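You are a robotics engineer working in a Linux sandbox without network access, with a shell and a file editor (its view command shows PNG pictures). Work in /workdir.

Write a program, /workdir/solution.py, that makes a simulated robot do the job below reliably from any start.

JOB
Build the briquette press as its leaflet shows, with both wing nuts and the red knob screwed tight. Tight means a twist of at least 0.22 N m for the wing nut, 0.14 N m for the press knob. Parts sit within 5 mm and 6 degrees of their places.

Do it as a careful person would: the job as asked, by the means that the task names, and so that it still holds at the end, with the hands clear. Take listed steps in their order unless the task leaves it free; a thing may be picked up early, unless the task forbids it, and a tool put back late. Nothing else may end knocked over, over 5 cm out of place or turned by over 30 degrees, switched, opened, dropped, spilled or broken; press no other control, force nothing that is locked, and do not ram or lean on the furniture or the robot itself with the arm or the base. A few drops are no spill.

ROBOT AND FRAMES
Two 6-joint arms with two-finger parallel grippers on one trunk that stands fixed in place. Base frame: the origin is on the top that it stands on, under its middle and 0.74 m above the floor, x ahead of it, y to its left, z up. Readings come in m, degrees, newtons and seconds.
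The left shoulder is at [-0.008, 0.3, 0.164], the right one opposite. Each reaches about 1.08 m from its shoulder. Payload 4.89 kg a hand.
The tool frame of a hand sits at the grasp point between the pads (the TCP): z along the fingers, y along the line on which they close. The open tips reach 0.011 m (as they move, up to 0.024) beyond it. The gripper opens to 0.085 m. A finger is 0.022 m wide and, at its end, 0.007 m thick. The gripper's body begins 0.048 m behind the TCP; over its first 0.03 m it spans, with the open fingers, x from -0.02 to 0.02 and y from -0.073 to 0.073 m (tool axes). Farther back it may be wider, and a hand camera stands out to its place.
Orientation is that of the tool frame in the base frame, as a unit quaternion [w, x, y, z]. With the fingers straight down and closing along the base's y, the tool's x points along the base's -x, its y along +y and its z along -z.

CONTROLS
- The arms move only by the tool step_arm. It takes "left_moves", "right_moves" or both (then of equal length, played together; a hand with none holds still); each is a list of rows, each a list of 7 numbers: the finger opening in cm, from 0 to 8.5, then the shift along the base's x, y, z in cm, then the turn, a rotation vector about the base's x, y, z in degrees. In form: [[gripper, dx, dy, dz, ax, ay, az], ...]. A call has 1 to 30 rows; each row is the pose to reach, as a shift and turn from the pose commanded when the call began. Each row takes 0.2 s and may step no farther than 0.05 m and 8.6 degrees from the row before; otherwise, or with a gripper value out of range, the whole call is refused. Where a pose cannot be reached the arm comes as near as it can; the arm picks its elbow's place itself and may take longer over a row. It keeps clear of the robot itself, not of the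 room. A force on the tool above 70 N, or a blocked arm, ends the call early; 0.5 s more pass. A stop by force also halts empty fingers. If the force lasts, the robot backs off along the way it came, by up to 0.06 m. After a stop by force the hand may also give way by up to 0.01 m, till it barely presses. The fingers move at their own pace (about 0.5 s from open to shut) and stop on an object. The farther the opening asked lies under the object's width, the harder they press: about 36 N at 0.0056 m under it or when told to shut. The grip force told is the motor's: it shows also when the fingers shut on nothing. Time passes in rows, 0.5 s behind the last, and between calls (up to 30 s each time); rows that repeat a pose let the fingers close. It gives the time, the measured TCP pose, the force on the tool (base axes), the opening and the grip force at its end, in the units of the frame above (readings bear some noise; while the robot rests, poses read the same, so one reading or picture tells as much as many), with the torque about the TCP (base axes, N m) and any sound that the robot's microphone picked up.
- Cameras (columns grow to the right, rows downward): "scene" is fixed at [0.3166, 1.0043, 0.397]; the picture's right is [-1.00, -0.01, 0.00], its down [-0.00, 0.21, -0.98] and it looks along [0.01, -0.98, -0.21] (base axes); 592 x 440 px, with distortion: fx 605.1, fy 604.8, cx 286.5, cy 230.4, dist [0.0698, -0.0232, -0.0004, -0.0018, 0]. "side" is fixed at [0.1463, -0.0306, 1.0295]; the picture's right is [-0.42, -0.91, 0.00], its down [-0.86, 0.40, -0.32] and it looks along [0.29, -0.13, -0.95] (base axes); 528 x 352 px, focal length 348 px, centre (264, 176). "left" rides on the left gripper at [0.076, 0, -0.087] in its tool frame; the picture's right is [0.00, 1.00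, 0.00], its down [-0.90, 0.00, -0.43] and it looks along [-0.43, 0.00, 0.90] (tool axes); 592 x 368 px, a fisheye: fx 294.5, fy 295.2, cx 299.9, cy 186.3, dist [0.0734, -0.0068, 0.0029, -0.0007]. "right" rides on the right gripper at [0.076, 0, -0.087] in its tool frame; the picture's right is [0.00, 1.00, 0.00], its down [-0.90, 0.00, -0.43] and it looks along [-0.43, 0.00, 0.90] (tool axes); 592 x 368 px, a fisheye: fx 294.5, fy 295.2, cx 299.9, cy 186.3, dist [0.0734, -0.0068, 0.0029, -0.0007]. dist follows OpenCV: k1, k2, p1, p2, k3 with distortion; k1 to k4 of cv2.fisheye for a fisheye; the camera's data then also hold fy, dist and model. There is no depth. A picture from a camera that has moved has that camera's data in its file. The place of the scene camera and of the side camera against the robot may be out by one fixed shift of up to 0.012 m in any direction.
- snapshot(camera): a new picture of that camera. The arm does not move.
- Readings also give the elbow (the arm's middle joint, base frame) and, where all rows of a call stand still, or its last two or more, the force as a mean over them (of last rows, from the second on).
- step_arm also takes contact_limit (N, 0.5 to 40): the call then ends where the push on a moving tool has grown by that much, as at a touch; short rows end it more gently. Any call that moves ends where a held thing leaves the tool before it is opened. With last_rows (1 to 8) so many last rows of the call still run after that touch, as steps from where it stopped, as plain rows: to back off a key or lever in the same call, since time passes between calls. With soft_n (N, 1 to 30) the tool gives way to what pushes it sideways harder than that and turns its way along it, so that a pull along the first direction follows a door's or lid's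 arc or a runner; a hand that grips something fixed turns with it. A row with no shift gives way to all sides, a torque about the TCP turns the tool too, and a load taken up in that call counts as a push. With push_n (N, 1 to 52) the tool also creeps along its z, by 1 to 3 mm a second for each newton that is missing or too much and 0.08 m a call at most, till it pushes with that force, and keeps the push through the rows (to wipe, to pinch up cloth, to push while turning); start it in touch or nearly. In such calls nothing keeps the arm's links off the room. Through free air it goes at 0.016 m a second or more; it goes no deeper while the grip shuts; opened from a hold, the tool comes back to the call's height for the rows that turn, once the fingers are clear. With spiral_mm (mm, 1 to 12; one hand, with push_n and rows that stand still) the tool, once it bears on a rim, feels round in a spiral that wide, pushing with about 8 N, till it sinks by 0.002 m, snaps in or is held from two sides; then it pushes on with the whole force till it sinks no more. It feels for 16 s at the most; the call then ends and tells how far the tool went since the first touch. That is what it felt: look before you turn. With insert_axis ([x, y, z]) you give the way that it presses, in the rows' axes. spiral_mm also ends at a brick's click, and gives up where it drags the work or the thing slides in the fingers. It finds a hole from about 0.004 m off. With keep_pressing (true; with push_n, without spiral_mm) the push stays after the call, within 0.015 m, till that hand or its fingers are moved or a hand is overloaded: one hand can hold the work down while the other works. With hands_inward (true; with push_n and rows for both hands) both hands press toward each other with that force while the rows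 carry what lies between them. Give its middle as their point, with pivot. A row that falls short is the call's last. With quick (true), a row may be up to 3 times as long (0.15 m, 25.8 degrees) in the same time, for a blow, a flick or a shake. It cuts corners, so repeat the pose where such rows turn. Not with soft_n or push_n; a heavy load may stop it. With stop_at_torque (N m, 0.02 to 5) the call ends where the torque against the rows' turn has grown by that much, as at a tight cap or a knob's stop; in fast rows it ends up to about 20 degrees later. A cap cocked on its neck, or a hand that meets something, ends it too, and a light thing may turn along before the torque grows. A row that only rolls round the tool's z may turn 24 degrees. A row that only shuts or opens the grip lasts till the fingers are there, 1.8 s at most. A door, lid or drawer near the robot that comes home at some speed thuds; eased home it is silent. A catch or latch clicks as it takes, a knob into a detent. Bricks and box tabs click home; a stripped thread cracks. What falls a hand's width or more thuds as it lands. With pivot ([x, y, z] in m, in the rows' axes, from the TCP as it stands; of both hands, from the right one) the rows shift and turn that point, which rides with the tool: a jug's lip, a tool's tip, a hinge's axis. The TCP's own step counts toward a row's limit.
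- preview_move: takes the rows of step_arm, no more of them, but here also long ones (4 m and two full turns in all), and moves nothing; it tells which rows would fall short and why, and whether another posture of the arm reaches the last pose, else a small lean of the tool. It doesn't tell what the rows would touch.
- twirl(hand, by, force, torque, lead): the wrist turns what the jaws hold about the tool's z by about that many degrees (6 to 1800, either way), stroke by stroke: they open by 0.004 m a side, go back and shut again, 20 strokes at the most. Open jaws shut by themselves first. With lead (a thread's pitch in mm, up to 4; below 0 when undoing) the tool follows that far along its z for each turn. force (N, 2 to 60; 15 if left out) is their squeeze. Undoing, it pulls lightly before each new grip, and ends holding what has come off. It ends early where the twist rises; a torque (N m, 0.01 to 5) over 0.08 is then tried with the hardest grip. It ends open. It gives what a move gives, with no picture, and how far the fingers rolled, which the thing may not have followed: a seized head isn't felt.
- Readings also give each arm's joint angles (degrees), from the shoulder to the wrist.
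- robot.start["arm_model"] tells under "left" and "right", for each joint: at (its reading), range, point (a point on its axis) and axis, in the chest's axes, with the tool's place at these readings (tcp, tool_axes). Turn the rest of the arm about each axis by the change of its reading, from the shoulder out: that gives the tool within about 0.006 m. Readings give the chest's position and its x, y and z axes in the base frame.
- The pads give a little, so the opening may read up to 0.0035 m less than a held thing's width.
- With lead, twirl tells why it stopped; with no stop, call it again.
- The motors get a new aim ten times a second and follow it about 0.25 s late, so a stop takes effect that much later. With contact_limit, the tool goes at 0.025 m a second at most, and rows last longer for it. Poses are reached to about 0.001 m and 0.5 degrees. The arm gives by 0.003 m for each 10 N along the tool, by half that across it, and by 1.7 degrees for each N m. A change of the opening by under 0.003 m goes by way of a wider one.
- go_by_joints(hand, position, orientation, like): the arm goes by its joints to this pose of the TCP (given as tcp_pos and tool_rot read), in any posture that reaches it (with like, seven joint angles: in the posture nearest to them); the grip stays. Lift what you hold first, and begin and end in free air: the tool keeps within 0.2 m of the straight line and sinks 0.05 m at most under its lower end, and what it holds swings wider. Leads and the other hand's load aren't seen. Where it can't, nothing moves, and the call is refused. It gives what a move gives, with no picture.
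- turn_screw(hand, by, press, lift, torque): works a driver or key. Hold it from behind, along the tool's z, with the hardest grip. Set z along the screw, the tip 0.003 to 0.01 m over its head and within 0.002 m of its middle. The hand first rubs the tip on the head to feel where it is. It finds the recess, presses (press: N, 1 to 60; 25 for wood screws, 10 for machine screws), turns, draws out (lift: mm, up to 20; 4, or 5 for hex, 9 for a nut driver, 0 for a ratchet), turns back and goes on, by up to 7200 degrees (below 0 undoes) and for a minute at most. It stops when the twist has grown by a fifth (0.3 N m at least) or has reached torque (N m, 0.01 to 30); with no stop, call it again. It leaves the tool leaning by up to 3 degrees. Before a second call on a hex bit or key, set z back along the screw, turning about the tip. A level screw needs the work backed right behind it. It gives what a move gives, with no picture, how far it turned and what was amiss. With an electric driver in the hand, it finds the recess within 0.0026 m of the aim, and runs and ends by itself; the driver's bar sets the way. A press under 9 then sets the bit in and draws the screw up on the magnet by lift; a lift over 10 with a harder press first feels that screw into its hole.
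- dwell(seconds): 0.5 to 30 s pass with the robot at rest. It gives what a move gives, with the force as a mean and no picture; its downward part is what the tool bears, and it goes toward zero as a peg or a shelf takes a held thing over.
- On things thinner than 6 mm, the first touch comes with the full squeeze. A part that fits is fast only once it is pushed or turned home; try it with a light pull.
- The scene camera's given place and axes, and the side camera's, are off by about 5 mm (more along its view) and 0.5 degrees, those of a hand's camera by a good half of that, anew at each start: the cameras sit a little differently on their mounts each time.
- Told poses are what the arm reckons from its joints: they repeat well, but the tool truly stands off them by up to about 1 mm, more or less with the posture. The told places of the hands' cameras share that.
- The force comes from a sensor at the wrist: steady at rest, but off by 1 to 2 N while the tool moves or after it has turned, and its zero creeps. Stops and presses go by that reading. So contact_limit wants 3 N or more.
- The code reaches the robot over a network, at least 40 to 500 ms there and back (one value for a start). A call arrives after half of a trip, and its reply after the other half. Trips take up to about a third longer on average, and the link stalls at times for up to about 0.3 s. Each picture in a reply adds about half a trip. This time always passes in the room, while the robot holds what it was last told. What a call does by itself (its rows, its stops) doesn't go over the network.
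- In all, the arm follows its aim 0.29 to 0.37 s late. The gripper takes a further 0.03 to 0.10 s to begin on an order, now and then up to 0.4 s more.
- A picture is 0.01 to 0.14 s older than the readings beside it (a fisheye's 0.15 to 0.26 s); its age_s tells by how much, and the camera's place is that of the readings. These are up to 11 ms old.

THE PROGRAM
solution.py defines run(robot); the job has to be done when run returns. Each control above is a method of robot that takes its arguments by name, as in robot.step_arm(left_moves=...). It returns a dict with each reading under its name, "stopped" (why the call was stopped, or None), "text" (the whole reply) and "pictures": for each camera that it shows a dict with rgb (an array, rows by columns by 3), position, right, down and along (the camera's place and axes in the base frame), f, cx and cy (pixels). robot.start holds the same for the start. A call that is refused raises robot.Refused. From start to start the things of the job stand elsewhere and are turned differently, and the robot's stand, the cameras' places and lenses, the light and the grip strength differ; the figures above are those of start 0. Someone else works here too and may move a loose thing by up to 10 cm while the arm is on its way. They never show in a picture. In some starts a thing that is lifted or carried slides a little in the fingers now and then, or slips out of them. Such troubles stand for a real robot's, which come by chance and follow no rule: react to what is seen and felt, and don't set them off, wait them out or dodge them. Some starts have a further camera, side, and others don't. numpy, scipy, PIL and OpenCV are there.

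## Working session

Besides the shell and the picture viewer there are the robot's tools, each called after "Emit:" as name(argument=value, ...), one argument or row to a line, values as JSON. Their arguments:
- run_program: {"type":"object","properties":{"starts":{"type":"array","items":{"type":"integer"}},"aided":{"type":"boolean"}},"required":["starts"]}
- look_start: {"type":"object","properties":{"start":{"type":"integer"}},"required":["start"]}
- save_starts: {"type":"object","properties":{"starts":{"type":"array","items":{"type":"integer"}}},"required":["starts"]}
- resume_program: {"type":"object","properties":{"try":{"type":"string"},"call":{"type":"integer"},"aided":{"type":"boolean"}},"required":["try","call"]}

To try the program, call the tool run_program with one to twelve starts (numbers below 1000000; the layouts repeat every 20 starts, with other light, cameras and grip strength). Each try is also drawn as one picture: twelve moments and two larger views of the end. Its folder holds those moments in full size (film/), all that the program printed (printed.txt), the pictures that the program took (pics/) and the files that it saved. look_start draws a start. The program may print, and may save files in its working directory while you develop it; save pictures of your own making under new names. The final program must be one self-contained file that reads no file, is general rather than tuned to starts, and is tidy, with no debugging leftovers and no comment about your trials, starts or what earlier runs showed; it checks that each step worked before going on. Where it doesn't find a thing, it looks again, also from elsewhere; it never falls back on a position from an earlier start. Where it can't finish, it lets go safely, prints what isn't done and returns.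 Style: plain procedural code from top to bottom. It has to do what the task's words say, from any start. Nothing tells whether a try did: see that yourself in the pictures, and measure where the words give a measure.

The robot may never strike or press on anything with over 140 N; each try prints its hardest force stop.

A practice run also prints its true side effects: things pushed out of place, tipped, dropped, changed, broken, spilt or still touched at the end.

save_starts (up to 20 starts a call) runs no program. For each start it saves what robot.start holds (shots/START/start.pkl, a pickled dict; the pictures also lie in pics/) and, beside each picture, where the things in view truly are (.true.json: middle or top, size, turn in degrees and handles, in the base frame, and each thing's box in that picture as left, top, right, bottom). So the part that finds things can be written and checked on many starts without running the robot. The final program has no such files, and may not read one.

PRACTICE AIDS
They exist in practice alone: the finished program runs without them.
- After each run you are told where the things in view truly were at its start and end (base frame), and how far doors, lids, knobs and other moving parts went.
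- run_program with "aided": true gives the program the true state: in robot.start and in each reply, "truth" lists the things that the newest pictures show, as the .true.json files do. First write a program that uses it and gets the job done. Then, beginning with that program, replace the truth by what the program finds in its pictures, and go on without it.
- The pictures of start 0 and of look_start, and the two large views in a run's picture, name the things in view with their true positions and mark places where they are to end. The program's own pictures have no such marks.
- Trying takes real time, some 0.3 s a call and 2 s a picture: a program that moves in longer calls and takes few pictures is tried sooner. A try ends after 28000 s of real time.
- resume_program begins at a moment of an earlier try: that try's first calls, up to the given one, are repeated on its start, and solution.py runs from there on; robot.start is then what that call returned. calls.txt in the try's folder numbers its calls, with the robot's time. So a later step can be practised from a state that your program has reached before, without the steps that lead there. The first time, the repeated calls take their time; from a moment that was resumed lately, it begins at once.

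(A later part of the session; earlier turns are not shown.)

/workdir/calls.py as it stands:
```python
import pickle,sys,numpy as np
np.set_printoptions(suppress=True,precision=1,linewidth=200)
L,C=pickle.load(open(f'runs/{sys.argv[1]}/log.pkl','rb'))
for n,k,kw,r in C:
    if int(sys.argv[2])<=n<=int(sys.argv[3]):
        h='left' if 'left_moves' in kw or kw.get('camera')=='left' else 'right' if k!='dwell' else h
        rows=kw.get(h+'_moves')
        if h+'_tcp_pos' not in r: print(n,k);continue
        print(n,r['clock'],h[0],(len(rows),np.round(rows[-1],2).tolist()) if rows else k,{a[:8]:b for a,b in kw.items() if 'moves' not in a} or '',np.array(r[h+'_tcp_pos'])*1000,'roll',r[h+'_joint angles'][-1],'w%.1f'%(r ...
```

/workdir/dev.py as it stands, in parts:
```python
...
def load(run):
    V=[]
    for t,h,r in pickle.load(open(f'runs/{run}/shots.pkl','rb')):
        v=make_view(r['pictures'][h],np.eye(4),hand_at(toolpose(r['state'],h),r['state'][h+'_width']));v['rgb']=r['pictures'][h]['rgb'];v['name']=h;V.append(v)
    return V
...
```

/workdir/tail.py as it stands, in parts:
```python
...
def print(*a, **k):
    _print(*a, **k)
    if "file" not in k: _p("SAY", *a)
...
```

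Emit:
run_program(
  starts=[60,62,65,66,67,68,69,73,75,76,78,79],
  aided=true,
)

```text
start 60: the program ran to its end; ended at 1066 s after 502 calls; force stops 0; side effects: none; picture: runs/029_start60/film.png
truly, at the start (base frame, m): press base middle [0.405, -0.131, 0.054], turned -90.0 degrees; core pin middle [0.507, 0.168, 0.055], turned -93.0 degrees; ejector disc middle [0.251, 0.037, 0.008], turned -78.0 degrees; press pipe middle [0.328, 0.132, 0.038], turned -63.0 degrees; hollow plunger middle [0.493, -0.259, 0.056], turned -88.0 degrees; core pin middle [0.505, 0.124, 0.055], turned -93.0 degrees; ejector disc middle [0.144, 0.063, 0.008], turned -102.0 degrees; press pipe middle [0.4, 0.058, 0.038], turned -68.0 degrees; hollow plunger middle [0.42, -0.437, 0.056], turned -113.0 degrees; core pin middle [0.502, 0.08, 0.055], turned -93.0 degrees; ejector disc middle [0.329, 0.065, 0.008], turned -103.0 degrees; press pipe middle [0.432, 0.147, 0.038], turned -81.0 degrees; hollow plunger middle [0.493, -0.389, 0.056], turned -72.0 degrees; guide plate middle [0.231, -0.164, 0.017], turned -111.0 degrees; press bar middle [0.524, -0.069, 0.016], turned -100.0 degrees; wing nut middle [0.372, -0.325, 0.013], turned -32.0 degrees
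truly, at the end (base frame, m): press base middle [0.405, -0.13, 0.054], turned -90.0 degrees; core pin middle [0.405, -0.066, 0.054], turned -102.0 degrees; ejector disc middle [0.405, -0.13, 0.032], turned -110.0 degrees; press pipe middle [0.406, -0.131, 0.062], turned -94.0 degrees; hollow plunger middle [0.404, -0.066, 0.096], turned -39.0 degrees; core pin middle [0.405, -0.13, 0.054], turned -110.0 degrees; ejector disc middle [0.405, -0.066, 0.032], turned -143.0 degrees; press pipe middle [0.405, -0.194, 0.062], turned -68.0 degrees; hollow plunger middle [0.406, -0.194, 0.096], turned -57.0 degrees; core pin middle [0.405, -0.194, 0.054], turned -112.0 degrees; ejector disc middle [0.405, -0.194, 0.032], turned -131.0 degrees; press pipe middle [0.406, -0.065, 0.062], turned -103.0 degrees; hollow plunger middle [0.405, -0.13, 0.096], turned -72.0 degrees; guide plate middle [0.405, -0.129, 0.094], turned -90.0 degrees; press bar middle [0.404, -0.13, 0.156], turned -89.0 degrees; wing nut middle [0.405, -0.016, 0.112], turned 19.0 degrees
Trouble with a disc: the fingers did not close on it.
The press is built, with both wing nuts and the knob tight.
t 1065.7 calls 502 cpu 69 MB 226

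start 62: the program ran to its end; ended at 1022 s after 473 calls; force stops 0; side effects: none; picture: runs/029_start62/film.png
truly, at the start (base frame, m): press base middle [0.373, -0.11, 0.054], turned -88.0 degrees; core pin middle [0.505, 0.152, 0.055], turned -90.0 degrees; ejector disc middle [0.177, 0.051, 0.008], turned -106.0 degrees; press pipe middle [0.352, 0.152, 0.038], turned -104.0 degrees; hollow plunger middle [0.323, -0.286, 0.056], turned -92.0 degrees; core pin middle [0.505, 0.108, 0.055], turned -90.0 degrees; ejector disc middle [0.231, 0.163, 0.008], turned -60.0 degrees; press pipe middle [0.498, -0.009, 0.038], turned -77.0 degrees; hollow plunger middle [0.347, -0.446, 0.056], turned -72.0 degrees; core pin middle [0.505, 0.064, 0.055], turned -90.0 degrees; ejector disc middle [0.424, 0.064, 0.008], turned -94.0 degrees; press pipe middle [0.418, 0.126, 0.038], turned -95.0 degrees; hollow plunger middle [0.382, -0.299, 0.056], turned -108.0 degrees; guide plate middle [0.227, -0.125, 0.017], turned -89.0 degrees; press bar middle [0.513, -0.177, 0.016], turned -79.0 degrees; wing nut middle [0.26, -0.335, 0.013], turned -61.0 degrees
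truly, at the end (base frame, m): press base middle [0.372, -0.11, 0.054], turned -88.0 degrees; core pin middle [0.37, -0.046, 0.054], turned -100.0 degrees; ejector disc middle [0.372, -0.11, 0.032], turned -143.0 degrees; press pipe middle [0.37, -0.046, 0.062], turned -123.0 degrees; hollow plunger middle [0.368, -0.046, 0.096], turned -67.0 degrees; core pin middle [0.372, -0.11, 0.054], turned -99.0 degrees; ejector disc middle [0.371, -0.046, 0.032], turned -84.0 degrees; press pipe middle [0.375, -0.175, 0.062], turned -75.0 degrees; hollow plunger middle [0.376, -0.175, 0.096], turned -1.0 degrees; core pin middle [0.375, -0.174, 0.054], turned -112.0 degrees; ejector disc middle [0.375, -0.174, 0.032], turned -120.0 degrees; press pipe middle [0.373, -0.11, 0.062], turned -93.0 degrees; hollow plunger middle [0.372, -0.111, 0.096], turned -106.0 degrees; guide plate middle [0.372, -0.11, 0.094], turned -88.0 degrees; press bar middle [0.372, -0.11, 0.156], turned -86.0 degrees; wing nut middle [0.377, -0.224, 0.112], turned -134.0 degrees
The press is built, with both wing nuts and the knob tight.
t 1022.3 calls 473 cpu 53 MB 225

start 65: the program ran to its end; ended at 962 s after 494 calls; force stops 0; side effects: none; picture: runs/029_start65/film.png
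truly, at the start (base frame, m): press base middle [0.38, -0.155, 0.054], turned -84.0 degrees; core pin middle [0.498, 0.105, 0.055], turned -103.0 degrees; ejector disc middle [0.161, 0.003, 0.008], turned -54.0 degrees; press pipe middle [0.311, 0.162, 0.038], turned -93.0 degrees; hollow plunger middle [0.396, -0.343, 0.056], turned -87.0 degrees; core pin middle [0.489, 0.062, 0.055], turned -103.0 degrees; ejector disc middle [0.188, 0.132, 0.008], turned -110.0 degrees; press pipe middle [0.402, 0.066, 0.038], turned -98.0 degrees; hollow plunger middle [0.403, -0.428, 0.056], turned -79.0 degrees; core pin middle [0.479, 0.019, 0.055], turned -103.0 degrees; ejector disc middle [0.247, 0.072, 0.008], turned -98.0 degrees; press pipe middle [0.392, 0.131, 0.038], turned -75.0 degrees; hollow plunger middle [0.509, -0.436, 0.056], turned -62.0 degrees; guide plate middle [0.262, -0.13, 0.017], turned -88.0 degrees; press bar middle [0.501, -0.229, 0.016], turned -75.0 degrees; wing nut middle [0.22, -0.345, 0.013], turned -47.0 degrees
truly, at the end (base frame, m): press base middle [0.379, -0.155, 0.054], turned -84.0 degrees; core pin middle [0.373, -0.091, 0.054], turned -116.0 degrees; ejector disc middle [0.385, -0.218, 0.032], turned -70.0 degrees; press pipe middle [0.374, -0.091, 0.062], turned -119.0 degrees; hollow plunger middle [0.375, -0.09, 0.096], turned -111.0 degrees; core pin middle [0.38, -0.155, 0.054], turned -114.0 degrees; ejector disc middle [0.374, -0.091, 0.032], turned -145.0 degrees; press pipe middle [0.386, -0.219, 0.062], turned -121.0 degrees; hollow plunger middle [0.379, -0.154, 0.096], turned -62.0 degrees; core pin middle [0.386, -0.219, 0.054], turned -125.0 degrees; ejector disc middle [0.38, -0.156, 0.032], turned -136.0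 degrees; press pipe middle [0.38, -0.155, 0.062], turned -100.0 degrees; hollow plunger middle [0.384, -0.219, 0.096], turned -22.0 degrees; guide plate middle [0.38, -0.154, 0.094], turned -84.0 degrees; press bar middle [0.379, -0.154, 0.156], turned -87.0 degrees; wing nut middle [0.368, -0.042, 0.112], turned -43.0 degrees
The press is built, with both wing nuts and the knob tight.
t 962.3 calls 494 cpu 58 MB 226

start 66: the program ran to its end; ended at 933 s after 481 calls; force stops 0; side effects: none; picture: runs/029_start66/film.png
truly, at the start (base frame, m): press base middle [0.403, -0.13, 0.054], turned -92.0 degrees; core pin middle [0.527, 0.142, 0.055], turned -96.0 degrees; ejector disc middle [0.262, 0.054, 0.008], turned -79.0 degrees; press pipe middle [0.348, 0.166, 0.038], turned -74.0 degrees; hollow plunger middle [0.315, -0.318, 0.056], turned -101.0 degrees; core pin middle [0.522, 0.099, 0.055], turned -96.0 degrees; ejector disc middle [0.187, 0.143, 0.008], turned -72.0 degrees; press pipe middle [0.391, 0.083, 0.038], turned -71.0 degrees; hollow plunger middle [0.429, -0.418, 0.056], turned -73.0 degrees; core pin middle [0.517, 0.055, 0.055], turned -96.0 degrees; ejector disc middle [0.329, 0.071, 0.008], turned -93.0 degrees; press pipe middle [0.446, 0.153, 0.038], turned -84.0 degrees; hollow plunger middle [0.414, -0.325, 0.056], turned -75.0 degrees; guide plate middle [0.246, -0.12, 0.017], turned -87.0 degrees; press bar middle [0.523, -0.159, 0.016], turned -87.0 degrees; wing nut middle [0.18, -0.282, 0.013], turned -71.0 degrees
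truly, at the end (base frame, m): press base middle [0.403, -0.13, 0.054], turned -92.0 degrees; core pin middle [0.405, -0.066, 0.054], turned -103.0 degrees; ejector disc middle [0.403, -0.13, 0.032], turned -90.0 degrees; press pipe middle [0.405, -0.065, 0.062], turned -96.0 degrees; hollow plunger middle [0.403, -0.13, 0.096], turned -83.0 degrees; core pin middle [0.403, -0.129, 0.054], turned -112.0 degrees; ejector disc middle [0.405, -0.065, 0.032], turned -102.0 degrees; press pipe middle [0.4, -0.193, 0.062], turned -74.0 degrees; hollow plunger middle [0.402, -0.193, 0.096], turned 21.0 degrees; core pin middle [0.4, -0.193, 0.054], turned -112.0 degrees; ejector disc middle [0.4, -0.193, 0.032], turned -153.0 degrees; press pipe middle [0.404, -0.129, 0.062], turned -107.0 degrees; hollow plunger middle [0.404, -0.065, 0.096], turned -70.0 degrees; guide plate middle [0.403, -0.129, 0.094], turned -92.0 degrees; press bar middle [0.403, -0.129, 0.156], turned 90.0 degrees; wing nut middle [0.407, -0.016, 0.112], turned -67.0 degrees
The press is built, with both wing nuts and the knob tight.
t 933.0 calls 481 cpu 56 MB 225

start 67: the program ran to its end; ended at 1200 s after 553 calls; force stops 0; side effects: none; picture: runs/029_start67/film.png
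truly, at the start (base frame, m): press base middle [0.372, -0.109, 0.054], turned -90.0 degrees; core pin middle [0.532, 0.155, 0.055], turned -99.0 degrees; ejector disc middle [0.169, -0.063, 0.008], turned -127.0 degrees; press pipe middle [0.324, 0.138, 0.038], turned -114.0 degrees; hollow plunger middle [0.482, -0.3, 0.056], turned -81.0 degrees; core pin middle [0.525, 0.112, 0.055], turned -99.0 degrees; ejector disc middle [0.129, 0.079, 0.008], turned -106.0 degrees; press pipe middle [0.413, 0.089, 0.038], turned -85.0 degrees; hollow plunger middle [0.504, -0.448, 0.056], turned -60.0 degrees; core pin middle [0.517, 0.068, 0.055], turned -99.0 degrees; ejector disc middle [0.277, 0.023, 0.008], turned -113.0 degrees; press pipe middle [0.43, 0.155, 0.038], turned -89.0 degrees; hollow plunger middle [0.394, -0.443, 0.056], turned -114.0 degrees; guide plate middle [0.257, -0.155, 0.017], turned -92.0 degrees; press bar middle [0.515, -0.089, 0.016], turned -80.0 degrees; wing nut middle [0.154, -0.28, 0.013], turned -63.0 degrees
truly, at the end (base frame, m): press base middle [0.372, -0.109, 0.054], turned -90.0 degrees; core pin middle [0.372, -0.045, 0.054], turned -101.0 degrees; ejector disc middle [0.372, -0.109, 0.032], turned -147.0 degrees; press pipe middle [0.372, -0.109, 0.062], turned -145.0 degrees; hollow plunger middle [0.371, -0.044, 0.096], turned -84.0 degrees; core pin middle [0.372, -0.109, 0.054], turned -110.0 degrees; ejector disc middle [0.373, -0.044, 0.032], turned -134.0 degrees; press pipe middle [0.37, -0.172, 0.062], turned -113.0 degrees; hollow plunger middle [0.372, -0.172, 0.096], turned -90.0 degrees; core pin middle [0.371, -0.173, 0.054], turned -112.0 degrees; ejector disc middle [0.371, -0.173, 0.032], turned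 -102.0 degrees; press pipe middle [0.373, -0.044, 0.062], turned -102.0 degrees; hollow plunger middle [0.371, -0.108, 0.096], turned -40.0 degrees; guide plate middle [0.372, -0.108, 0.094], turned -90.0 degrees; press bar middle [0.372, -0.108, 0.156], turned -88.0 degrees; wing nut middle [0.373, 0.005, 0.112], turned -62.0 degrees
Trouble with a disc: the fingers did not close on it.
Trouble with a plunger: it left the fingers.
The press is built, with both wing nuts and the knob tight.
t 1200.2 calls 553 cpu 83 MB 225

start 68: the program ran to its end; ended at 927 s after 499 calls; force stops 0; side effects: none; picture: runs/029_start68/film.png
truly, at the start (base frame, m): press base middle [0.396, -0.152, 0.054], turned -88.0 degrees; core pin middle [0.491, 0.159, 0.055], turned -97.0 degrees; ejector disc middle [0.267, 0.067, 0.008], turned -88.0 degrees; press pipe middle [0.314, 0.133, 0.038], turned -78.0 degrees; hollow plunger middle [0.475, -0.33, 0.056], turned -116.0 degrees; core pin middle [0.485, 0.115, 0.055], turned -97.0 degrees; ejector disc middle [0.132, 0.06, 0.008], turned -97.0 degrees; press pipe middle [0.499, -0.014, 0.038], turned -86.0 degrees; hollow plunger middle [0.438, -0.439, 0.056], turned -97.0 degrees; core pin middle [0.48, 0.072, 0.055], turned -97.0 degrees; ejector disc middle [0.354, 0.061, 0.008], turned -55.0 degrees; press pipe middle [0.415, 0.13, 0.038], turned -89.0 degrees; hollow plunger middle [0.41, -0.381, 0.056], turned -99.0 degrees; guide plate middle [0.227, -0.137, 0.017], turned -88.0 degrees; press bar middle [0.517, -0.199, 0.016], turned -94.0 degrees; wing nut middle [0.147, -0.302, 0.013], turned -29.0 degrees
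truly, at the end (base frame, m): press base middle [0.395, -0.152, 0.054], turned -88.0 degrees; core pin middle [0.393, -0.088, 0.054], turned -108.0 degrees; ejector disc middle [0.396, -0.152, 0.032], turned -123.0 degrees; press pipe middle [0.394, -0.088, 0.062], turned -109.0 degrees; hollow plunger middle [0.394, -0.088, 0.096], turned -155.0 degrees; core pin middle [0.395, -0.152, 0.054], turned -118.0 degrees; ejector disc middle [0.394, -0.089, 0.032], turned -135.0 degrees; press pipe middle [0.397, -0.216, 0.062], turned -74.0 degrees; hollow plunger middle [0.397, -0.217, 0.096], turned -58.0 degrees; core pin middle [0.397, -0.216, 0.054], turned -118.0 degrees; ejector disc middle [0.397, -0.216, 0.032], turned -74.0 degrees; press pipe middle [0.395, -0.152, 0.062], turned -117.0 degrees; hollow plunger middle [0.395, -0.153, 0.096], turned -87.0 degrees; guide plate middle [0.395, -0.153, 0.094], turned -88.0 degrees; press bar middle [0.396, -0.152, 0.156], turned 90.0 degrees; wing nut middle [0.399, -0.266, 0.112], turned -22.0 degrees
The press is built, with both wing nuts and the knob tight.
t 927.0 calls 499 cpu 58 MB 226

start 69: the program ran to its end; ended at 877 s after 486 calls; force stops 0; side effects: none; picture: runs/029_start69/film.png
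truly, at the start (base frame, m): press base middle [0.376, -0.12, 0.054], turned -97.0 degrees; core pin middle [0.49, 0.107, 0.055], turned -87.0 degrees; ejector disc middle [0.229, 0.079, 0.008], turned -104.0 degrees; press pipe middle [0.333, 0.142, 0.038], turned -107.0 degrees; hollow plunger middle [0.475, -0.332, 0.056], turned -55.0 degrees; core pin middle [0.492, 0.063, 0.055], turned -87.0 degrees; ejector disc middle [0.166, 0.051, 0.008], turned -80.0 degrees; press pipe middle [0.409, 0.065, 0.038], turned -86.0 degrees; hollow plunger middle [0.342, -0.311, 0.056], turned -115.0 degrees; core pin middle [0.495, 0.019, 0.055], turned -87.0 degrees; ejector disc middle [0.348, 0.077, 0.008], turned -97.0 degrees; press pipe middle [0.418, 0.135, 0.038], turned -103.0 degrees; hollow plunger middle [0.399, -0.298, 0.056], turned -89.0 degrees; guide plate middle [0.216, -0.137, 0.017], turned -74.0 degrees; press bar middle [0.497, -0.146, 0.016], turned -98.0 degrees; wing nut middle [0.204, -0.323, 0.013], turned -46.0 degrees
truly, at the end (base frame, m): press base middle [0.375, -0.12, 0.054], turned -97.0 degrees; core pin middle [0.383, -0.057, 0.054], turned -97.0 degrees; ejector disc middle [0.368, -0.184, 0.032], turned -122.0 degrees; press pipe middle [0.383, -0.056, 0.062], turned -136.0 degrees; hollow plunger middle [0.368, -0.183, 0.096], turned -112.0 degrees; core pin middle [0.375, -0.12, 0.054], turned -97.0 degrees; ejector disc middle [0.375, -0.12, 0.032], turned -119.0 degrees; press pipe middle [0.369, -0.183, 0.062], turned -101.0 degrees; hollow plunger middle [0.375, -0.12, 0.096], turned -101.0 degrees; core pin middle [0.368, -0.184, 0.054], turned -97.0 degrees; ejector disc middle [0.383, -0.056, 0.032], turned -117.0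 degrees; press pipe middle [0.376, -0.12, 0.062], turned -119.0 degrees; hollow plunger middle [0.384, -0.056, 0.096], turned -79.0 degrees; guide plate middle [0.376, -0.12, 0.094], turned -97.0 degrees; press bar middle [0.376, -0.12, 0.156], turned -98.0 degrees; wing nut middle [0.362, -0.233, 0.112], turned -96.0 degrees
The press is built, with both wing nuts and the knob tight.
t 876.8 calls 486 cpu 58 MB 225

start 73: the program ran to its end; ended at 1002 s after 490 calls; force stops 0; side effects: none; picture: runs/029_start73/film.png
truly, at the start (base frame, m): press base middle [0.393, -0.137, 0.054], turned -87.0 degrees; core pin middle [0.506, 0.132, 0.055], turned -80.0 degrees; ejector disc middle [0.241, 0.037, 0.008], turned -82.0 degrees; press pipe middle [0.341, 0.171, 0.038], turned -117.0 degrees; hollow plunger middle [0.505, -0.275, 0.056], turned -64.0 degrees; core pin middle [0.514, 0.089, 0.055], turned -80.0 degrees; ejector disc middle [0.174, 0.047, 0.008], turned -69.0 degrees; press pipe middle [0.431, 0.052, 0.038], turned -75.0 degrees; hollow plunger middle [0.44, -0.322, 0.056], turned -53.0 degrees; core pin middle [0.522, 0.046, 0.055], turned -80.0 degrees; ejector disc middle [0.364, 0.054, 0.008], turned -90.0 degrees; press pipe middle [0.439, 0.143, 0.038], turned -107.0 degrees; hollow plunger middle [0.417, -0.453, 0.056], turned -93.0 degrees; guide plate middle [0.245, -0.135, 0.017], turned -75.0 degrees; press bar middle [0.506, -0.125, 0.016], turned -79.0 degrees; wing nut middle [0.193, -0.309, 0.013], turned -92.0 degrees
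truly, at the end (base frame, m): press base middle [0.393, -0.137, 0.054], turned -87.0 degrees; core pin middle [0.39, -0.073, 0.054], turned -87.0 degrees; ejector disc middle [0.393, -0.137, 0.032], turned -122.0 degrees; press pipe middle [0.391, -0.073, 0.062], turned -146.0 degrees; hollow plunger middle [0.389, -0.073, 0.096], turned -64.0 degrees; core pin middle [0.392, -0.137, 0.054], turned -87.0 degrees; ejector disc middle [0.39, -0.073, 0.032], turned -105.0 degrees; press pipe middle [0.396, -0.201, 0.062], turned -73.0 degrees; hollow plunger middle [0.393, -0.137, 0.096], turned -50.0 degrees; core pin middle [0.396, -0.201, 0.054], turned -97.0 degrees; ejector disc middle [0.396, -0.201, 0.032], turned -90.0 degrees; press pipe middle [0.393, -0.138, 0.062], turned -135.0 degrees; hollow plunger middle [0.398, -0.202, 0.096], turned 10.0 degrees; guide plate middle [0.393, -0.137, 0.094], turned -87.0 degrees; press bar middle [0.393, -0.138, 0.156], turned -87.0 degrees; wing nut middle [0.399, -0.251, 0.112], turned -65.0 degrees
The press is built, with both wing nuts and the knob tight.
t 1002.0 calls 490 cpu 59 MB 226

start 75: the program ran to its end; ended at 1336 s after 566 calls; force stops 0; side effects: none; picture: runs/029_start75/film.png
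truly, at the start (base frame, m): press base middle [0.364, -0.17, 0.054], turned -92.0 degrees; core pin middle [0.538, 0.119, 0.055], turned -105.0 degrees; ejector disc middle [0.198, 0.041, 0.008], turned -109.0 degrees; press pipe middle [0.332, 0.174, 0.038], turned -70.0 degrees; hollow plunger middle [0.417, -0.34, 0.056], turned -91.0 degrees; core pin middle [0.526, 0.077, 0.055], turned -105.0 degrees; ejector disc middle [0.231, 0.15, 0.008], turned -92.0 degrees; press pipe middle [0.43, 0.086, 0.038], turned -84.0 degrees; hollow plunger middle [0.41, -0.464, 0.056], turned -89.0 degrees; core pin middle [0.515, 0.035, 0.055], turned -105.0 degrees; ejector disc middle [0.337, 0.038, 0.008], turned -129.0 degrees; press pipe middle [0.448, 0.171, 0.038], turned -101.0 degrees; hollow plunger middle [0.493, -0.334, 0.056], turned -62.0 degrees; guide plate middle [0.235, -0.154, 0.017], turned -84.0 degrees; press bar middle [0.511, -0.2, 0.016], turned -99.0 degrees; wing nut middle [0.289, -0.338, 0.013], turned -77.0 degrees
truly, at the end (base frame, m): press base middle [0.363, -0.17, 0.054], turned -92.0 degrees; core pin middle [0.366, -0.105, 0.054], turned -111.0 degrees; ejector disc middle [0.363, -0.17, 0.032], turned -147.0 degrees; press pipe middle [0.364, -0.169, 0.062], turned -102.0 degrees; hollow plunger middle [0.364, -0.105, 0.096], turned -22.0 degrees; core pin middle [0.363, -0.169, 0.054], turned -121.0 degrees; ejector disc middle [0.366, -0.105, 0.032], turned -146.0 degrees; press pipe middle [0.361, -0.234, 0.062], turned -120.0 degrees; hollow plunger middle [0.363, -0.234, 0.096], turned -35.0 degrees; core pin middle [0.362, -0.234, 0.054], turned -127.0 degrees; ejector disc middle [0.361, -0.233, 0.032], turned 167.0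 degrees; press pipe middle [0.366, -0.106, 0.062], turned -137.0 degrees; hollow plunger middle [0.364, -0.169, 0.096], turned -64.0 degrees; guide plate middle [0.364, -0.17, 0.094], turned -92.0 degrees; press bar middle [0.364, -0.17, 0.156], turned -90.0 degrees; wing nut middle [0.367, -0.056, 0.112], turned -52.0 degrees
Trouble with a nut: it left the fingers.
The press is built, with both wing nuts and the knob tight.
t 1336.1 calls 566 cpu 135 MB 228

start 76: the program ran to its end; ended at 1083 s after 504 calls; force stops 0; side effects: none; picture: runs/029_start76/film.png
truly, at the start (base frame, m): press base middle [0.393, -0.112, 0.054], turned -85.0 degrees; core pin middle [0.529, 0.161, 0.055], turned -93.0 degrees; ejector disc middle [0.197, 0.047, 0.008], turned -111.0 degrees; press pipe middle [0.349, 0.121, 0.038], turned -86.0 degrees; hollow plunger middle [0.477, -0.313, 0.056], turned -59.0 degrees; core pin middle [0.527, 0.117, 0.055], turned -93.0 degrees; ejector disc middle [0.135, 0.068, 0.008], turned -71.0 degrees; press pipe middle [0.499, -0.001, 0.038], turned -75.0 degrees; hollow plunger middle [0.374, -0.449, 0.056], turned -75.0 degrees; core pin middle [0.525, 0.073, 0.055], turned -93.0 degrees; ejector disc middle [0.283, 0.078, 0.008], turned -85.0 degrees; press pipe middle [0.415, 0.175, 0.038], turned -86.0 degrees; hollow plunger middle [0.382, -0.319, 0.056], turned -54.0 degrees; guide plate middle [0.25, -0.146, 0.017], turned -79.0 degrees; press bar middle [0.53, -0.173, 0.016], turned -88.0 degrees; wing nut middle [0.215, -0.321, 0.013], turned -88.0 degrees
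truly, at the end (base frame, m): press base middle [0.393, -0.112, 0.054], turned -85.0 degrees; core pin middle [0.388, -0.048, 0.054], turned -95.0 degrees; ejector disc middle [0.393, -0.111, 0.032], turned -145.0 degrees; press pipe middle [0.393, -0.112, 0.062], turned -110.0 degrees; hollow plunger middle [0.394, -0.111, 0.096], turned -54.0 degrees; core pin middle [0.393, -0.112, 0.054], turned -104.0 degrees; ejector disc middle [0.388, -0.047, 0.032], turned -107.0 degrees; press pipe middle [0.399, -0.175, 0.062], turned -89.0 degrees; hollow plunger middle [0.399, -0.175, 0.096], turned -41.0 degrees; core pin middle [0.399, -0.176, 0.054], turned -111.0 degrees; ejector disc middle [0.399, -0.175, 0.032], turned -149.0 degrees; press pipe middle [0.388, -0.047, 0.062], turned -102.0 degrees; hollow plunger middle [0.388, -0.047, 0.096], turned -74.0 degrees; guide plate middle [0.393, -0.111, 0.094], turned -84.0 degrees; press bar middle [0.394, -0.111, 0.156], turned -86.0 degrees; wing nut middle [0.382, 0.002, 0.112], turned -82.0 degrees
Trouble with a pipe: it left the fingers.
The press is built, with both wing nuts and the knob tight.
t 1082.5 calls 504 cpu 67 MB 226

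start 78: the program ran to its end; ended at 1004 s after 534 calls; force stops 0; side effects: none; picture: runs/029_start78/film.png
truly, at the start (base frame, m): press base middle [0.377, -0.155, 0.054], turned -95.0 degrees; core pin middle [0.512, 0.089, 0.055], turned -98.0 degrees; ejector disc middle [0.156, -0.032, 0.008], turned -91.0 degrees; press pipe middle [0.333, 0.119, 0.038], turned -89.0 degrees; hollow plunger middle [0.422, -0.338, 0.056], turned -104.0 degrees; core pin middle [0.506, 0.045, 0.055], turned -98.0 degrees; ejector disc middle [0.24, 0.043, 0.008], turned -56.0 degrees; press pipe middle [0.413, 0.058, 0.038], turned -100.0 degrees; hollow plunger middle [0.35, -0.455, 0.056], turned -82.0 degrees; core pin middle [0.5, 0.002, 0.055], turned -98.0 degrees; ejector disc middle [0.323, 0.035, 0.008], turned -71.0 degrees; press pipe middle [0.446, 0.162, 0.038], turned -57.0 degrees; hollow plunger middle [0.49, -0.292, 0.056], turned -59.0 degrees; guide plate middle [0.237, -0.143, 0.017], turned -89.0 degrees; press bar middle [0.5, -0.155, 0.016], turned -104.0 degrees; wing nut middle [0.249, -0.321, 0.013], turned -97.0 degrees
truly, at the end (base frame, m): press base middle [0.378, -0.155, 0.054], turned -95.0 degrees; core pin middle [0.383, -0.091, 0.054], turned -105.0 degrees; ejector disc middle [0.384, -0.091, 0.032], turned -130.0 degrees; press pipe middle [0.378, -0.155, 0.062], turned -124.0 degrees; hollow plunger middle [0.378, -0.155, 0.096], turned -68.0 degrees; core pin middle [0.378, -0.155, 0.054], turned -105.0 degrees; ejector disc middle [0.377, -0.155, 0.032], turned -93.0 degrees; press pipe middle [0.371, -0.218, 0.062], turned -95.0 degrees; hollow plunger middle [0.373, -0.219, 0.096], turned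 -64.0 degrees; core pin middle [0.372, -0.219, 0.054], turned -114.0 degrees; ejector disc middle [0.372, -0.219, 0.032], turned -74.0 degrees; press pipe middle [0.384, -0.091, 0.062], turned -72.0 degrees; hollow plunger middle [0.382, -0.091, 0.096], turned -2.0 degrees; guide plate middle [0.378, -0.154, 0.094], turned -95.0 degrees; press bar middle [0.378, -0.155, 0.156], turned -93.0 degrees; wing nut middle [0.387, -0.042, 0.112], turned -72.0 degrees
Trouble with a nut: the fingers did not close on it.
The press is built, with both wing nuts and the knob tight.
t 1003.5 calls 534 cpu 91 MB 226

start 79: the program ran to its end; ended at 1368 s after 594 calls; force stops 0; side effects: none; picture: runs/029_start79/film.png
truly, at the start (base frame, m): press base middle [0.381, -0.132, 0.054], turned -92.0 degrees; core pin middle [0.535, 0.138, 0.055], turned -102.0 degrees; ejector disc middle [0.267, 0.03, 0.008], turned -68.0 degrees; press pipe middle [0.34, 0.127, 0.038], turned -96.0 degrees; hollow plunger middle [0.493, -0.273, 0.056], turned -89.0 degrees; core pin middle [0.525, 0.095, 0.055], turned -102.0 degrees; ejector disc middle [0.214, 0.161, 0.008], turned -56.0 degrees; press pipe middle [0.413, 0.057, 0.038], turned -86.0 degrees; hollow plunger middle [0.431, -0.315, 0.056], turned -84.0 degrees; core pin middle [0.516, 0.052, 0.055], turned -102.0 degrees; ejector disc middle [0.341, 0.049, 0.008], turned -68.0 degrees; press pipe middle [0.453, 0.16, 0.038], turned -92.0 degrees; hollow plunger middle [0.406, -0.395, 0.056], turned -93.0 degrees; guide plate middle [0.269, -0.167, 0.017], turned -91.0 degrees; press bar middle [0.497, -0.106, 0.016], turned -81.0 degrees; wing nut middle [0.346, -0.42, 0.013], turned -83.0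 degrees
truly, at the end (base frame, m): press base middle [0.38, -0.133, 0.054], turned -92.0 degrees; core pin middle [0.38, -0.133, 0.054], turned -113.0 degrees; ejector disc middle [0.38, -0.132, 0.032], turned -67.0 degrees; press pipe middle [0.379, -0.133, 0.062], turned -119.0 degrees; hollow plunger middle [0.381, -0.068, 0.096], turned -85.0 degrees; core pin middle [0.383, -0.069, 0.054], turned 114.0 degrees; ejector disc middle [0.383, -0.069, 0.032], turned -66.0 degrees; press pipe middle [0.377, -0.198, 0.062], turned -114.0 degrees; hollow plunger middle [0.379, -0.133, 0.096], turned -136.0 degrees; core pin middle [0.378, -0.197, 0.054], turned -124.0 degrees; ejector disc middle [0.377, -0.197, 0.032], turned -81.0 degrees; press pipe middle [0.382, -0.069, 0.062], turned -101.0 degrees; hollow plunger middle [0.379, -0.197, 0.096], turned -19.0 degrees; guide plate middle [0.38, -0.133, 0.094], turned -92.0 degrees; press bar middle [0.379, -0.133, 0.156], turned -90.0 degrees; wing nut middle [0.376, -0.247, 0.112], turned -66.0 degrees
Trouble with a pin: it left the fingers.
Trouble with a pipe: it left the fingers.
Trouble with a plate: it left the fingers.
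The press is built, with both wing nuts and the knob tight.
t 1367.5 calls 594 cpu 118 MB 228
```

```bash
cd /workdir; sort -k3 -n v/mem.txt | tail -1; cp -r src src_v029; cat > t_end.py <<'E'
import pickle,glob,sys,numpy as np
for run in sum((sorted(glob.glob(f'runs/{a}*')) for a in sys.argv[1:]),[]):
    try:L,C=pickle.load(open(run+'/log.pkl','rb'))
    except Exception: continue
    T=L[-1]['truth'];o={}
    for t in T:o.setdefault(t['name'].split()[-1],[]).append(t)
    bar=[l for l in open(run+'/log.txt') if '  bar [' in l]
    tw=[eval(l[l.index('[',3):l.rindex(']')+1]) for l in open(run+'/log.txt') if 'tighten True' in l]
    print(run[5:],{k:max(t.get('tilt',0) for t in v) for k,v in o.items() if max(t.get('tilt',0) for t in v)},'bar yaw',[float(b.split(']')[1].split()[-1]) for b in bar[:1]+bar[-2:]],'knob z',[t['centre'][2] for t in o.get('knob',[])],'tw',[x[-2:] for x in tw])
E
python t_end.py 028 029
```

```text
bash: line 203: setsid: command not found
028_start61 {'pin': 1} bar yaw [-0.1, -0.5, 1.9] knob z [] tw [[0.44, 0.48], [0.45, 0.47], [0.28, 0.63]]
028_start63 {'pin': 2} bar yaw [0.7, 0.5, 0.6] knob z [] tw [[0.47, 0.55], [0.45, 0.48], [0.23, 0.62]]
028_start64 {'pin': 1} bar yaw [0.1, 0.2, -1.0] knob z [] tw [[0.5, 0.58], [0.39, 0.49], [0.23, 0.25]]
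028_start70 {} bar yaw [0.1, -1.3, -1.7] knob z [] tw [[0.42, 0.47], [0.43, 0.51], [0.24, 0.35]]
028_start71 {'pin': 1} bar yaw [0.5, -0.0, -0.6] knob z [] tw [[0.33, 0.46], [0.52, 0.54], [0.24, 0.23]]
028_start72 {} bar yaw [0.2, -0.7, 1.0] knob z [] tw [[0.37, 0.42], [0.4, 0.4], [0.23, 0.48]]
028_start74 {'pin': 1} bar yaw [-0.1, -0.1, 0.5] knob z [] tw [[0.75, 0.79], [0.58, 0.72], [0.35, 0.46]]
028_start77 {} bar yaw [0.2, 0.0, -1.0] knob z [] tw [[0.35, 0.51], [0.7, 0.82], [0.25, 0.25]]
029_start60 {} bar yaw [0.3, -1.3, 1.3] knob z [] tw [[0.4, 0.51], [0.39, 0.4], [0.62, 0.89]]
029_start62 {} bar yaw [-0.4, -0.6, 1.6] knob z [] tw [[0.39, 0.44], [0.38, 0.43], [0.41, 0.76]]
029_start65 {'pin': 1} bar yaw [0.1, 0.1, -1.3] knob z [] tw [[0.45, 0.5], [0.55, 0.64], [0.25, 0.23]]
029_start66 {} bar yaw [0.1, -1.6, -0.3] knob z [] tw [[0.4, 0.53], [0.51, 0.59], [0.44, 0.77]]
029_start67 {} bar yaw [-0.1, -0.0, 2.1] knob z [] tw [[0.31, 0.36], [0.36, 0.55], [0.25, 0.5]]
029_start68 {} bar yaw [-0.2, -0.5, -1.4] knob z [] tw [[0.41, 0.48], [0.38, 0.45], [0.24, 0.24]]
029_start69 {} bar yaw [0.1, -0.6, -1.5] knob z [] tw [[0.36, 0.44], [0.58, 0.81], [0.25, 0.26]]
029_start73 {} bar yaw [-0.5, -1.0, -0.4] knob z [] tw [[0.39, 0.43], [0.39, 0.4], [0.26, 0.37]]
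029_start75 {} bar yaw [-0.2, -0.3, 1.5] knob z [] tw [[0.25, 0.4], [0.21, 0.31], [0.69, 0.8]]
029_start76 {'pin': 1} bar yaw [0.1, -0.4, -1.7] knob z [] tw [[0.44, 0.46], [0.34, 0.41], [0.23, 0.24]]
029_start78 {} bar yaw [0.0, -0.7, 1.5] knob z [] tw [[0.38, 0.4], [0.41, 0.48], [0.51, 0.64]]
029_start79 {} bar yaw [0.4, -0.2, 1.8] knob z [] tw [[0.43, 0.42], [0.39, 0.38], [0.34, 0.87]]
```

View /workdir/runs/029_start65/film.png

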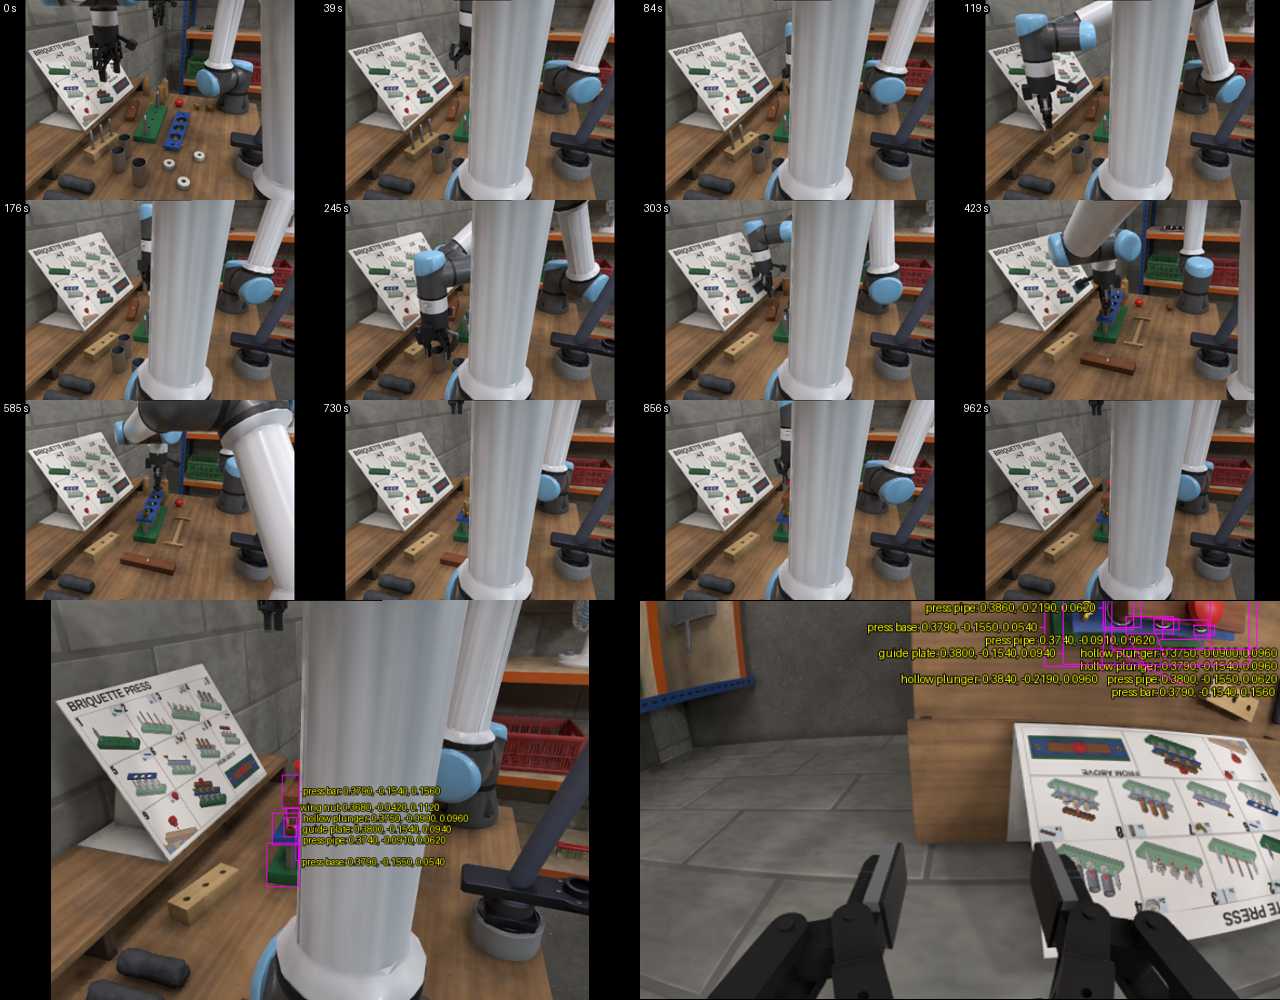

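```bash
cd /workdir; for s in 60 62 65 68 75 79 67; do grep tighten runs/029_start$s/log.txt | cut -c1-150; done; python calls.py 029_start60 486 502 | cut -c1-190; grep -h "heard" runs/02[89]*/log.txt | sed 's/.*heard//' | sort | uniq -c
```

```text
[286 601]   tighten True [-0.01, -0.01, 0.17, 0.19, 0.19, 0.23, 0.33, 0.35, 0.4, 0.51] z 126.2
[364 776]   tighten True [-0.08, -0.14, 0.17, 0.39, 0.4] z 127.4
[498 1058]   tighten True [-0.01, 0.01, 0.04, 0.2, 0.2, 0.24, 0.25, 0.25, 0.62, 0.89] z 198.1
[262 566]   tighten True [-0.05, 0.03, 0.01, 0.2, 0.39, 0.44] z 126.9
[331 713]   tighten True [-0.04, 0.01, 0.0, 0.19, 0.31, 0.32, 0.38, 0.43] z 126.0
[469 1014]   tighten True [-0.01, -0.01, 0.05, 0.07, 0.41, 0.76] z 198.0
[266 508]   tighten True [0.05, 0.04, 0.21, 0.23, 0.32, 0.34, 0.31, 0.37, 0.45, 0.5] z 126.2
[355 685]   tighten True [0.03, 0.03, 0.21, 0.22, 0.27, 0.35, 0.38, 0.39, 0.4, 0.55, 0.64] z 127.1
[490 955]   tighten True [0.18, -0.02, -0.02, 0.11, 0.19, 0.25, 0.23] z 196.7
[272 502]   tighten True [0.0, 0.0, 0.13, 0.18, 0.2, 0.21, 0.26, 0.31, 0.36, 0.41, 0.48] z 128.3
[359 660]   tighten True [0.0, -0.01, 0.19, 0.19, 0.23, 0.22, 0.32, 0.38, 0.45] z 125.7
[495 920]   tighten True [0.04, 0.0, 0.0, 0.06, 0.19, 0.23, 0.24, 0.24] z 196.1
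[291 663]   tighten True [-0.08, -0.17, 0.08, 0.25, 0.4] z 126.6
[427 1048]   tighten True [-0.05, -0.18, 0.1, 0.21, 0.31] z 125.9
[562 1328]   tighten True [0.0, 0.01, 0.07, 0.22, 0.69, 0.8] z 198.5
[372 872]   tighten True [-0.01, -0.02, 0.2, 0.25, 0.23, 0.31, 0.33, 0.43, 0.42] z 126.5
[459 1079]   tighten True [-0.08, 0.02, -0.01, 0.2, 0.39, 0.38] z 126.5
[590 1358]   tighten True [-0.1, 0.01, 0.0, 0.07, 0.34, 0.87] z 198.2
[288 629]   tighten True [0.08, -0.03, -0.08, 0.14, 0.15, 0.24, 0.31, 0.36] z 124.6
[369 810]   tighten False [0.01, 0.01, 0.19, 0.18, 0.2, 0.22, 0.32, 0.33, 0.3, 0.24, 0.23, 0.16, 0.14] z 125.6
[382 830]   tighten False [-0.02, 0.02, 0.12, 0.11, 0.07, 0.04, -0.05, -0.1, -0.05] z 125.0
[388 838]   tighten True [0.01, -0.08, 0.15, 0.36, 0.55] z 124.9
[549 1192]   tighten True [-0.01, 0.01, 0.01, 0.07, 0.16, 0.17, 0.21, 0.23, 0.22, 0.25, 0.5] z 197.0
486 1035.2 r (8, [5.3, 0.0, 0.0, -0.0, 0.0, 0.0, 180.0])  [ 404.8 -129.4  195.8] roll -69.9 w52.6 F [-0.8, 0.4, -0.3] T 0.0 
487 1037.2 r (1, [0.0, 0.0, 0.0, 0.0, 0.0, 0.0, 0.0])  [ 404.9 -129.4  196.1] roll -69.9 w41.3 F [-0.3, -0.4, 0.2] T 0.0 
488 1042.3 r (18, [0.0, 0.0, 0.0, -0.1, 0.0, 0.0, -179.94]) {'stop_at_': 0.13} [ 405.  -129.6  195.7] roll 108.4 w41.3 F [1.1, 6.6, 6.2] T 0.03 stopped in row 18 (right hand)
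489 1043.7 r (1, [5.3, 0.0, 0.0, 0.0, 0.0, 0.0, 0.0])  [ 404.9 -129.7  195.7] roll 108.0 w53.4 F [0.8, 7.5, 5.8] T -0.01 
490 1046.2 r (8, [5.3, 0.0, 0.0, -0.0, 0.0, 0.0, 180.0])  [ 404.8 -129.6  195.8] roll -72.1 w53.4 F [0.3, 0.0, -0.2] T 0.01 
491 1048.2 r (1, [0.0, 0.0, 0.0, 0.0, 0.0, 0.0, 0.0])  [ 404.9 -129.6  196.1] roll -72.0 w41.3 F [0.6, -0.1, -0.4] T 0.04 
492 1049.5 r (2, [0.0, 0.0, 0.0, -0.0, 0.0, 0.0, -3.0])  [ 405.1 -129.6  196.7] roll -69.7 w41.3 F [-0.1, -0.3, 1.4] T 0.2 
493 1050.9 r (2, [0.0, 0.0, 0.0, -0.0, 0.0, 0.0, -3.0])  [ 405.  -129.6  196.9] roll -66.3 w41.3 F [0.2, 0.1, 0.9] T 0.2 
494 1052.2 r (2, [0.0, 0.0, 0.0, -0.0, 0.0, 0.0, -3.0])  [ 405.  -129.6  196.9] roll -63.8 w41.3 F [0.2, 0.4, 2.3] T 0.24 
495 1053.6 r (2, [0.0, 0.0, 0.0, -0.0, 0.0, 0.0, -3.0])  [ 405.1 -129.5  196.9] roll -60.5 w41.3 F [-0.2, -0.3, 2.9] T 0.25 
496 1054.9 r (2, [0.0, 0.0, 0.0, -0.0, 0.0, 0.0, -3.0])  [ 405.1 -129.4  196.9] roll -57.8 w41.3 F [-0.3, 0.3, 3.8] T 0.25 
497 1056.2 r (2, [0.0, 0.0, 0.0, -0.0, 0.0, 0.0, -3.0])  [ 404.8 -129.3  198.1] roll -55.3 w41.3 F [-0.9, 1.0, 5.9] T 0.62 
498 1057.6 r (2, [0.0, 0.0, 0.0, -0.0, 0.0, 0.0, -3.0])  [ 405.1 -129.   198.1] roll -52.6 w41.3 F [0.1, 1.0, 5.3] T 0.89 
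499 1059.3 r (1, [5.23, 0.0, 0.0, 0.0, 0.0, 0.0, 0.0])  [ 405. -129.  198.] roll -52.5 w52.6 F [0.3, 1.0, 0.2] T 0.01 
500 1061.3 r (5, [5.23, 0.03, -0.0, 6.0, 0.0, 0.0, 0.0])  [ 405.1 -129.1  256.2] roll -51.0 w52.6 F [-0.3, 0.0, 0.7] T 0.0 
501 snapshot
502 1065.7 r (13, [5.23, 13.5, -29.08, 16.79, -0.25, -0.25, -73.83])  [ 540.1 -420.7  423.7] roll -16.3 w52.6 F [0.3, 4.0, 2.6] T 0.0 
      1 ': 'thud'}
```

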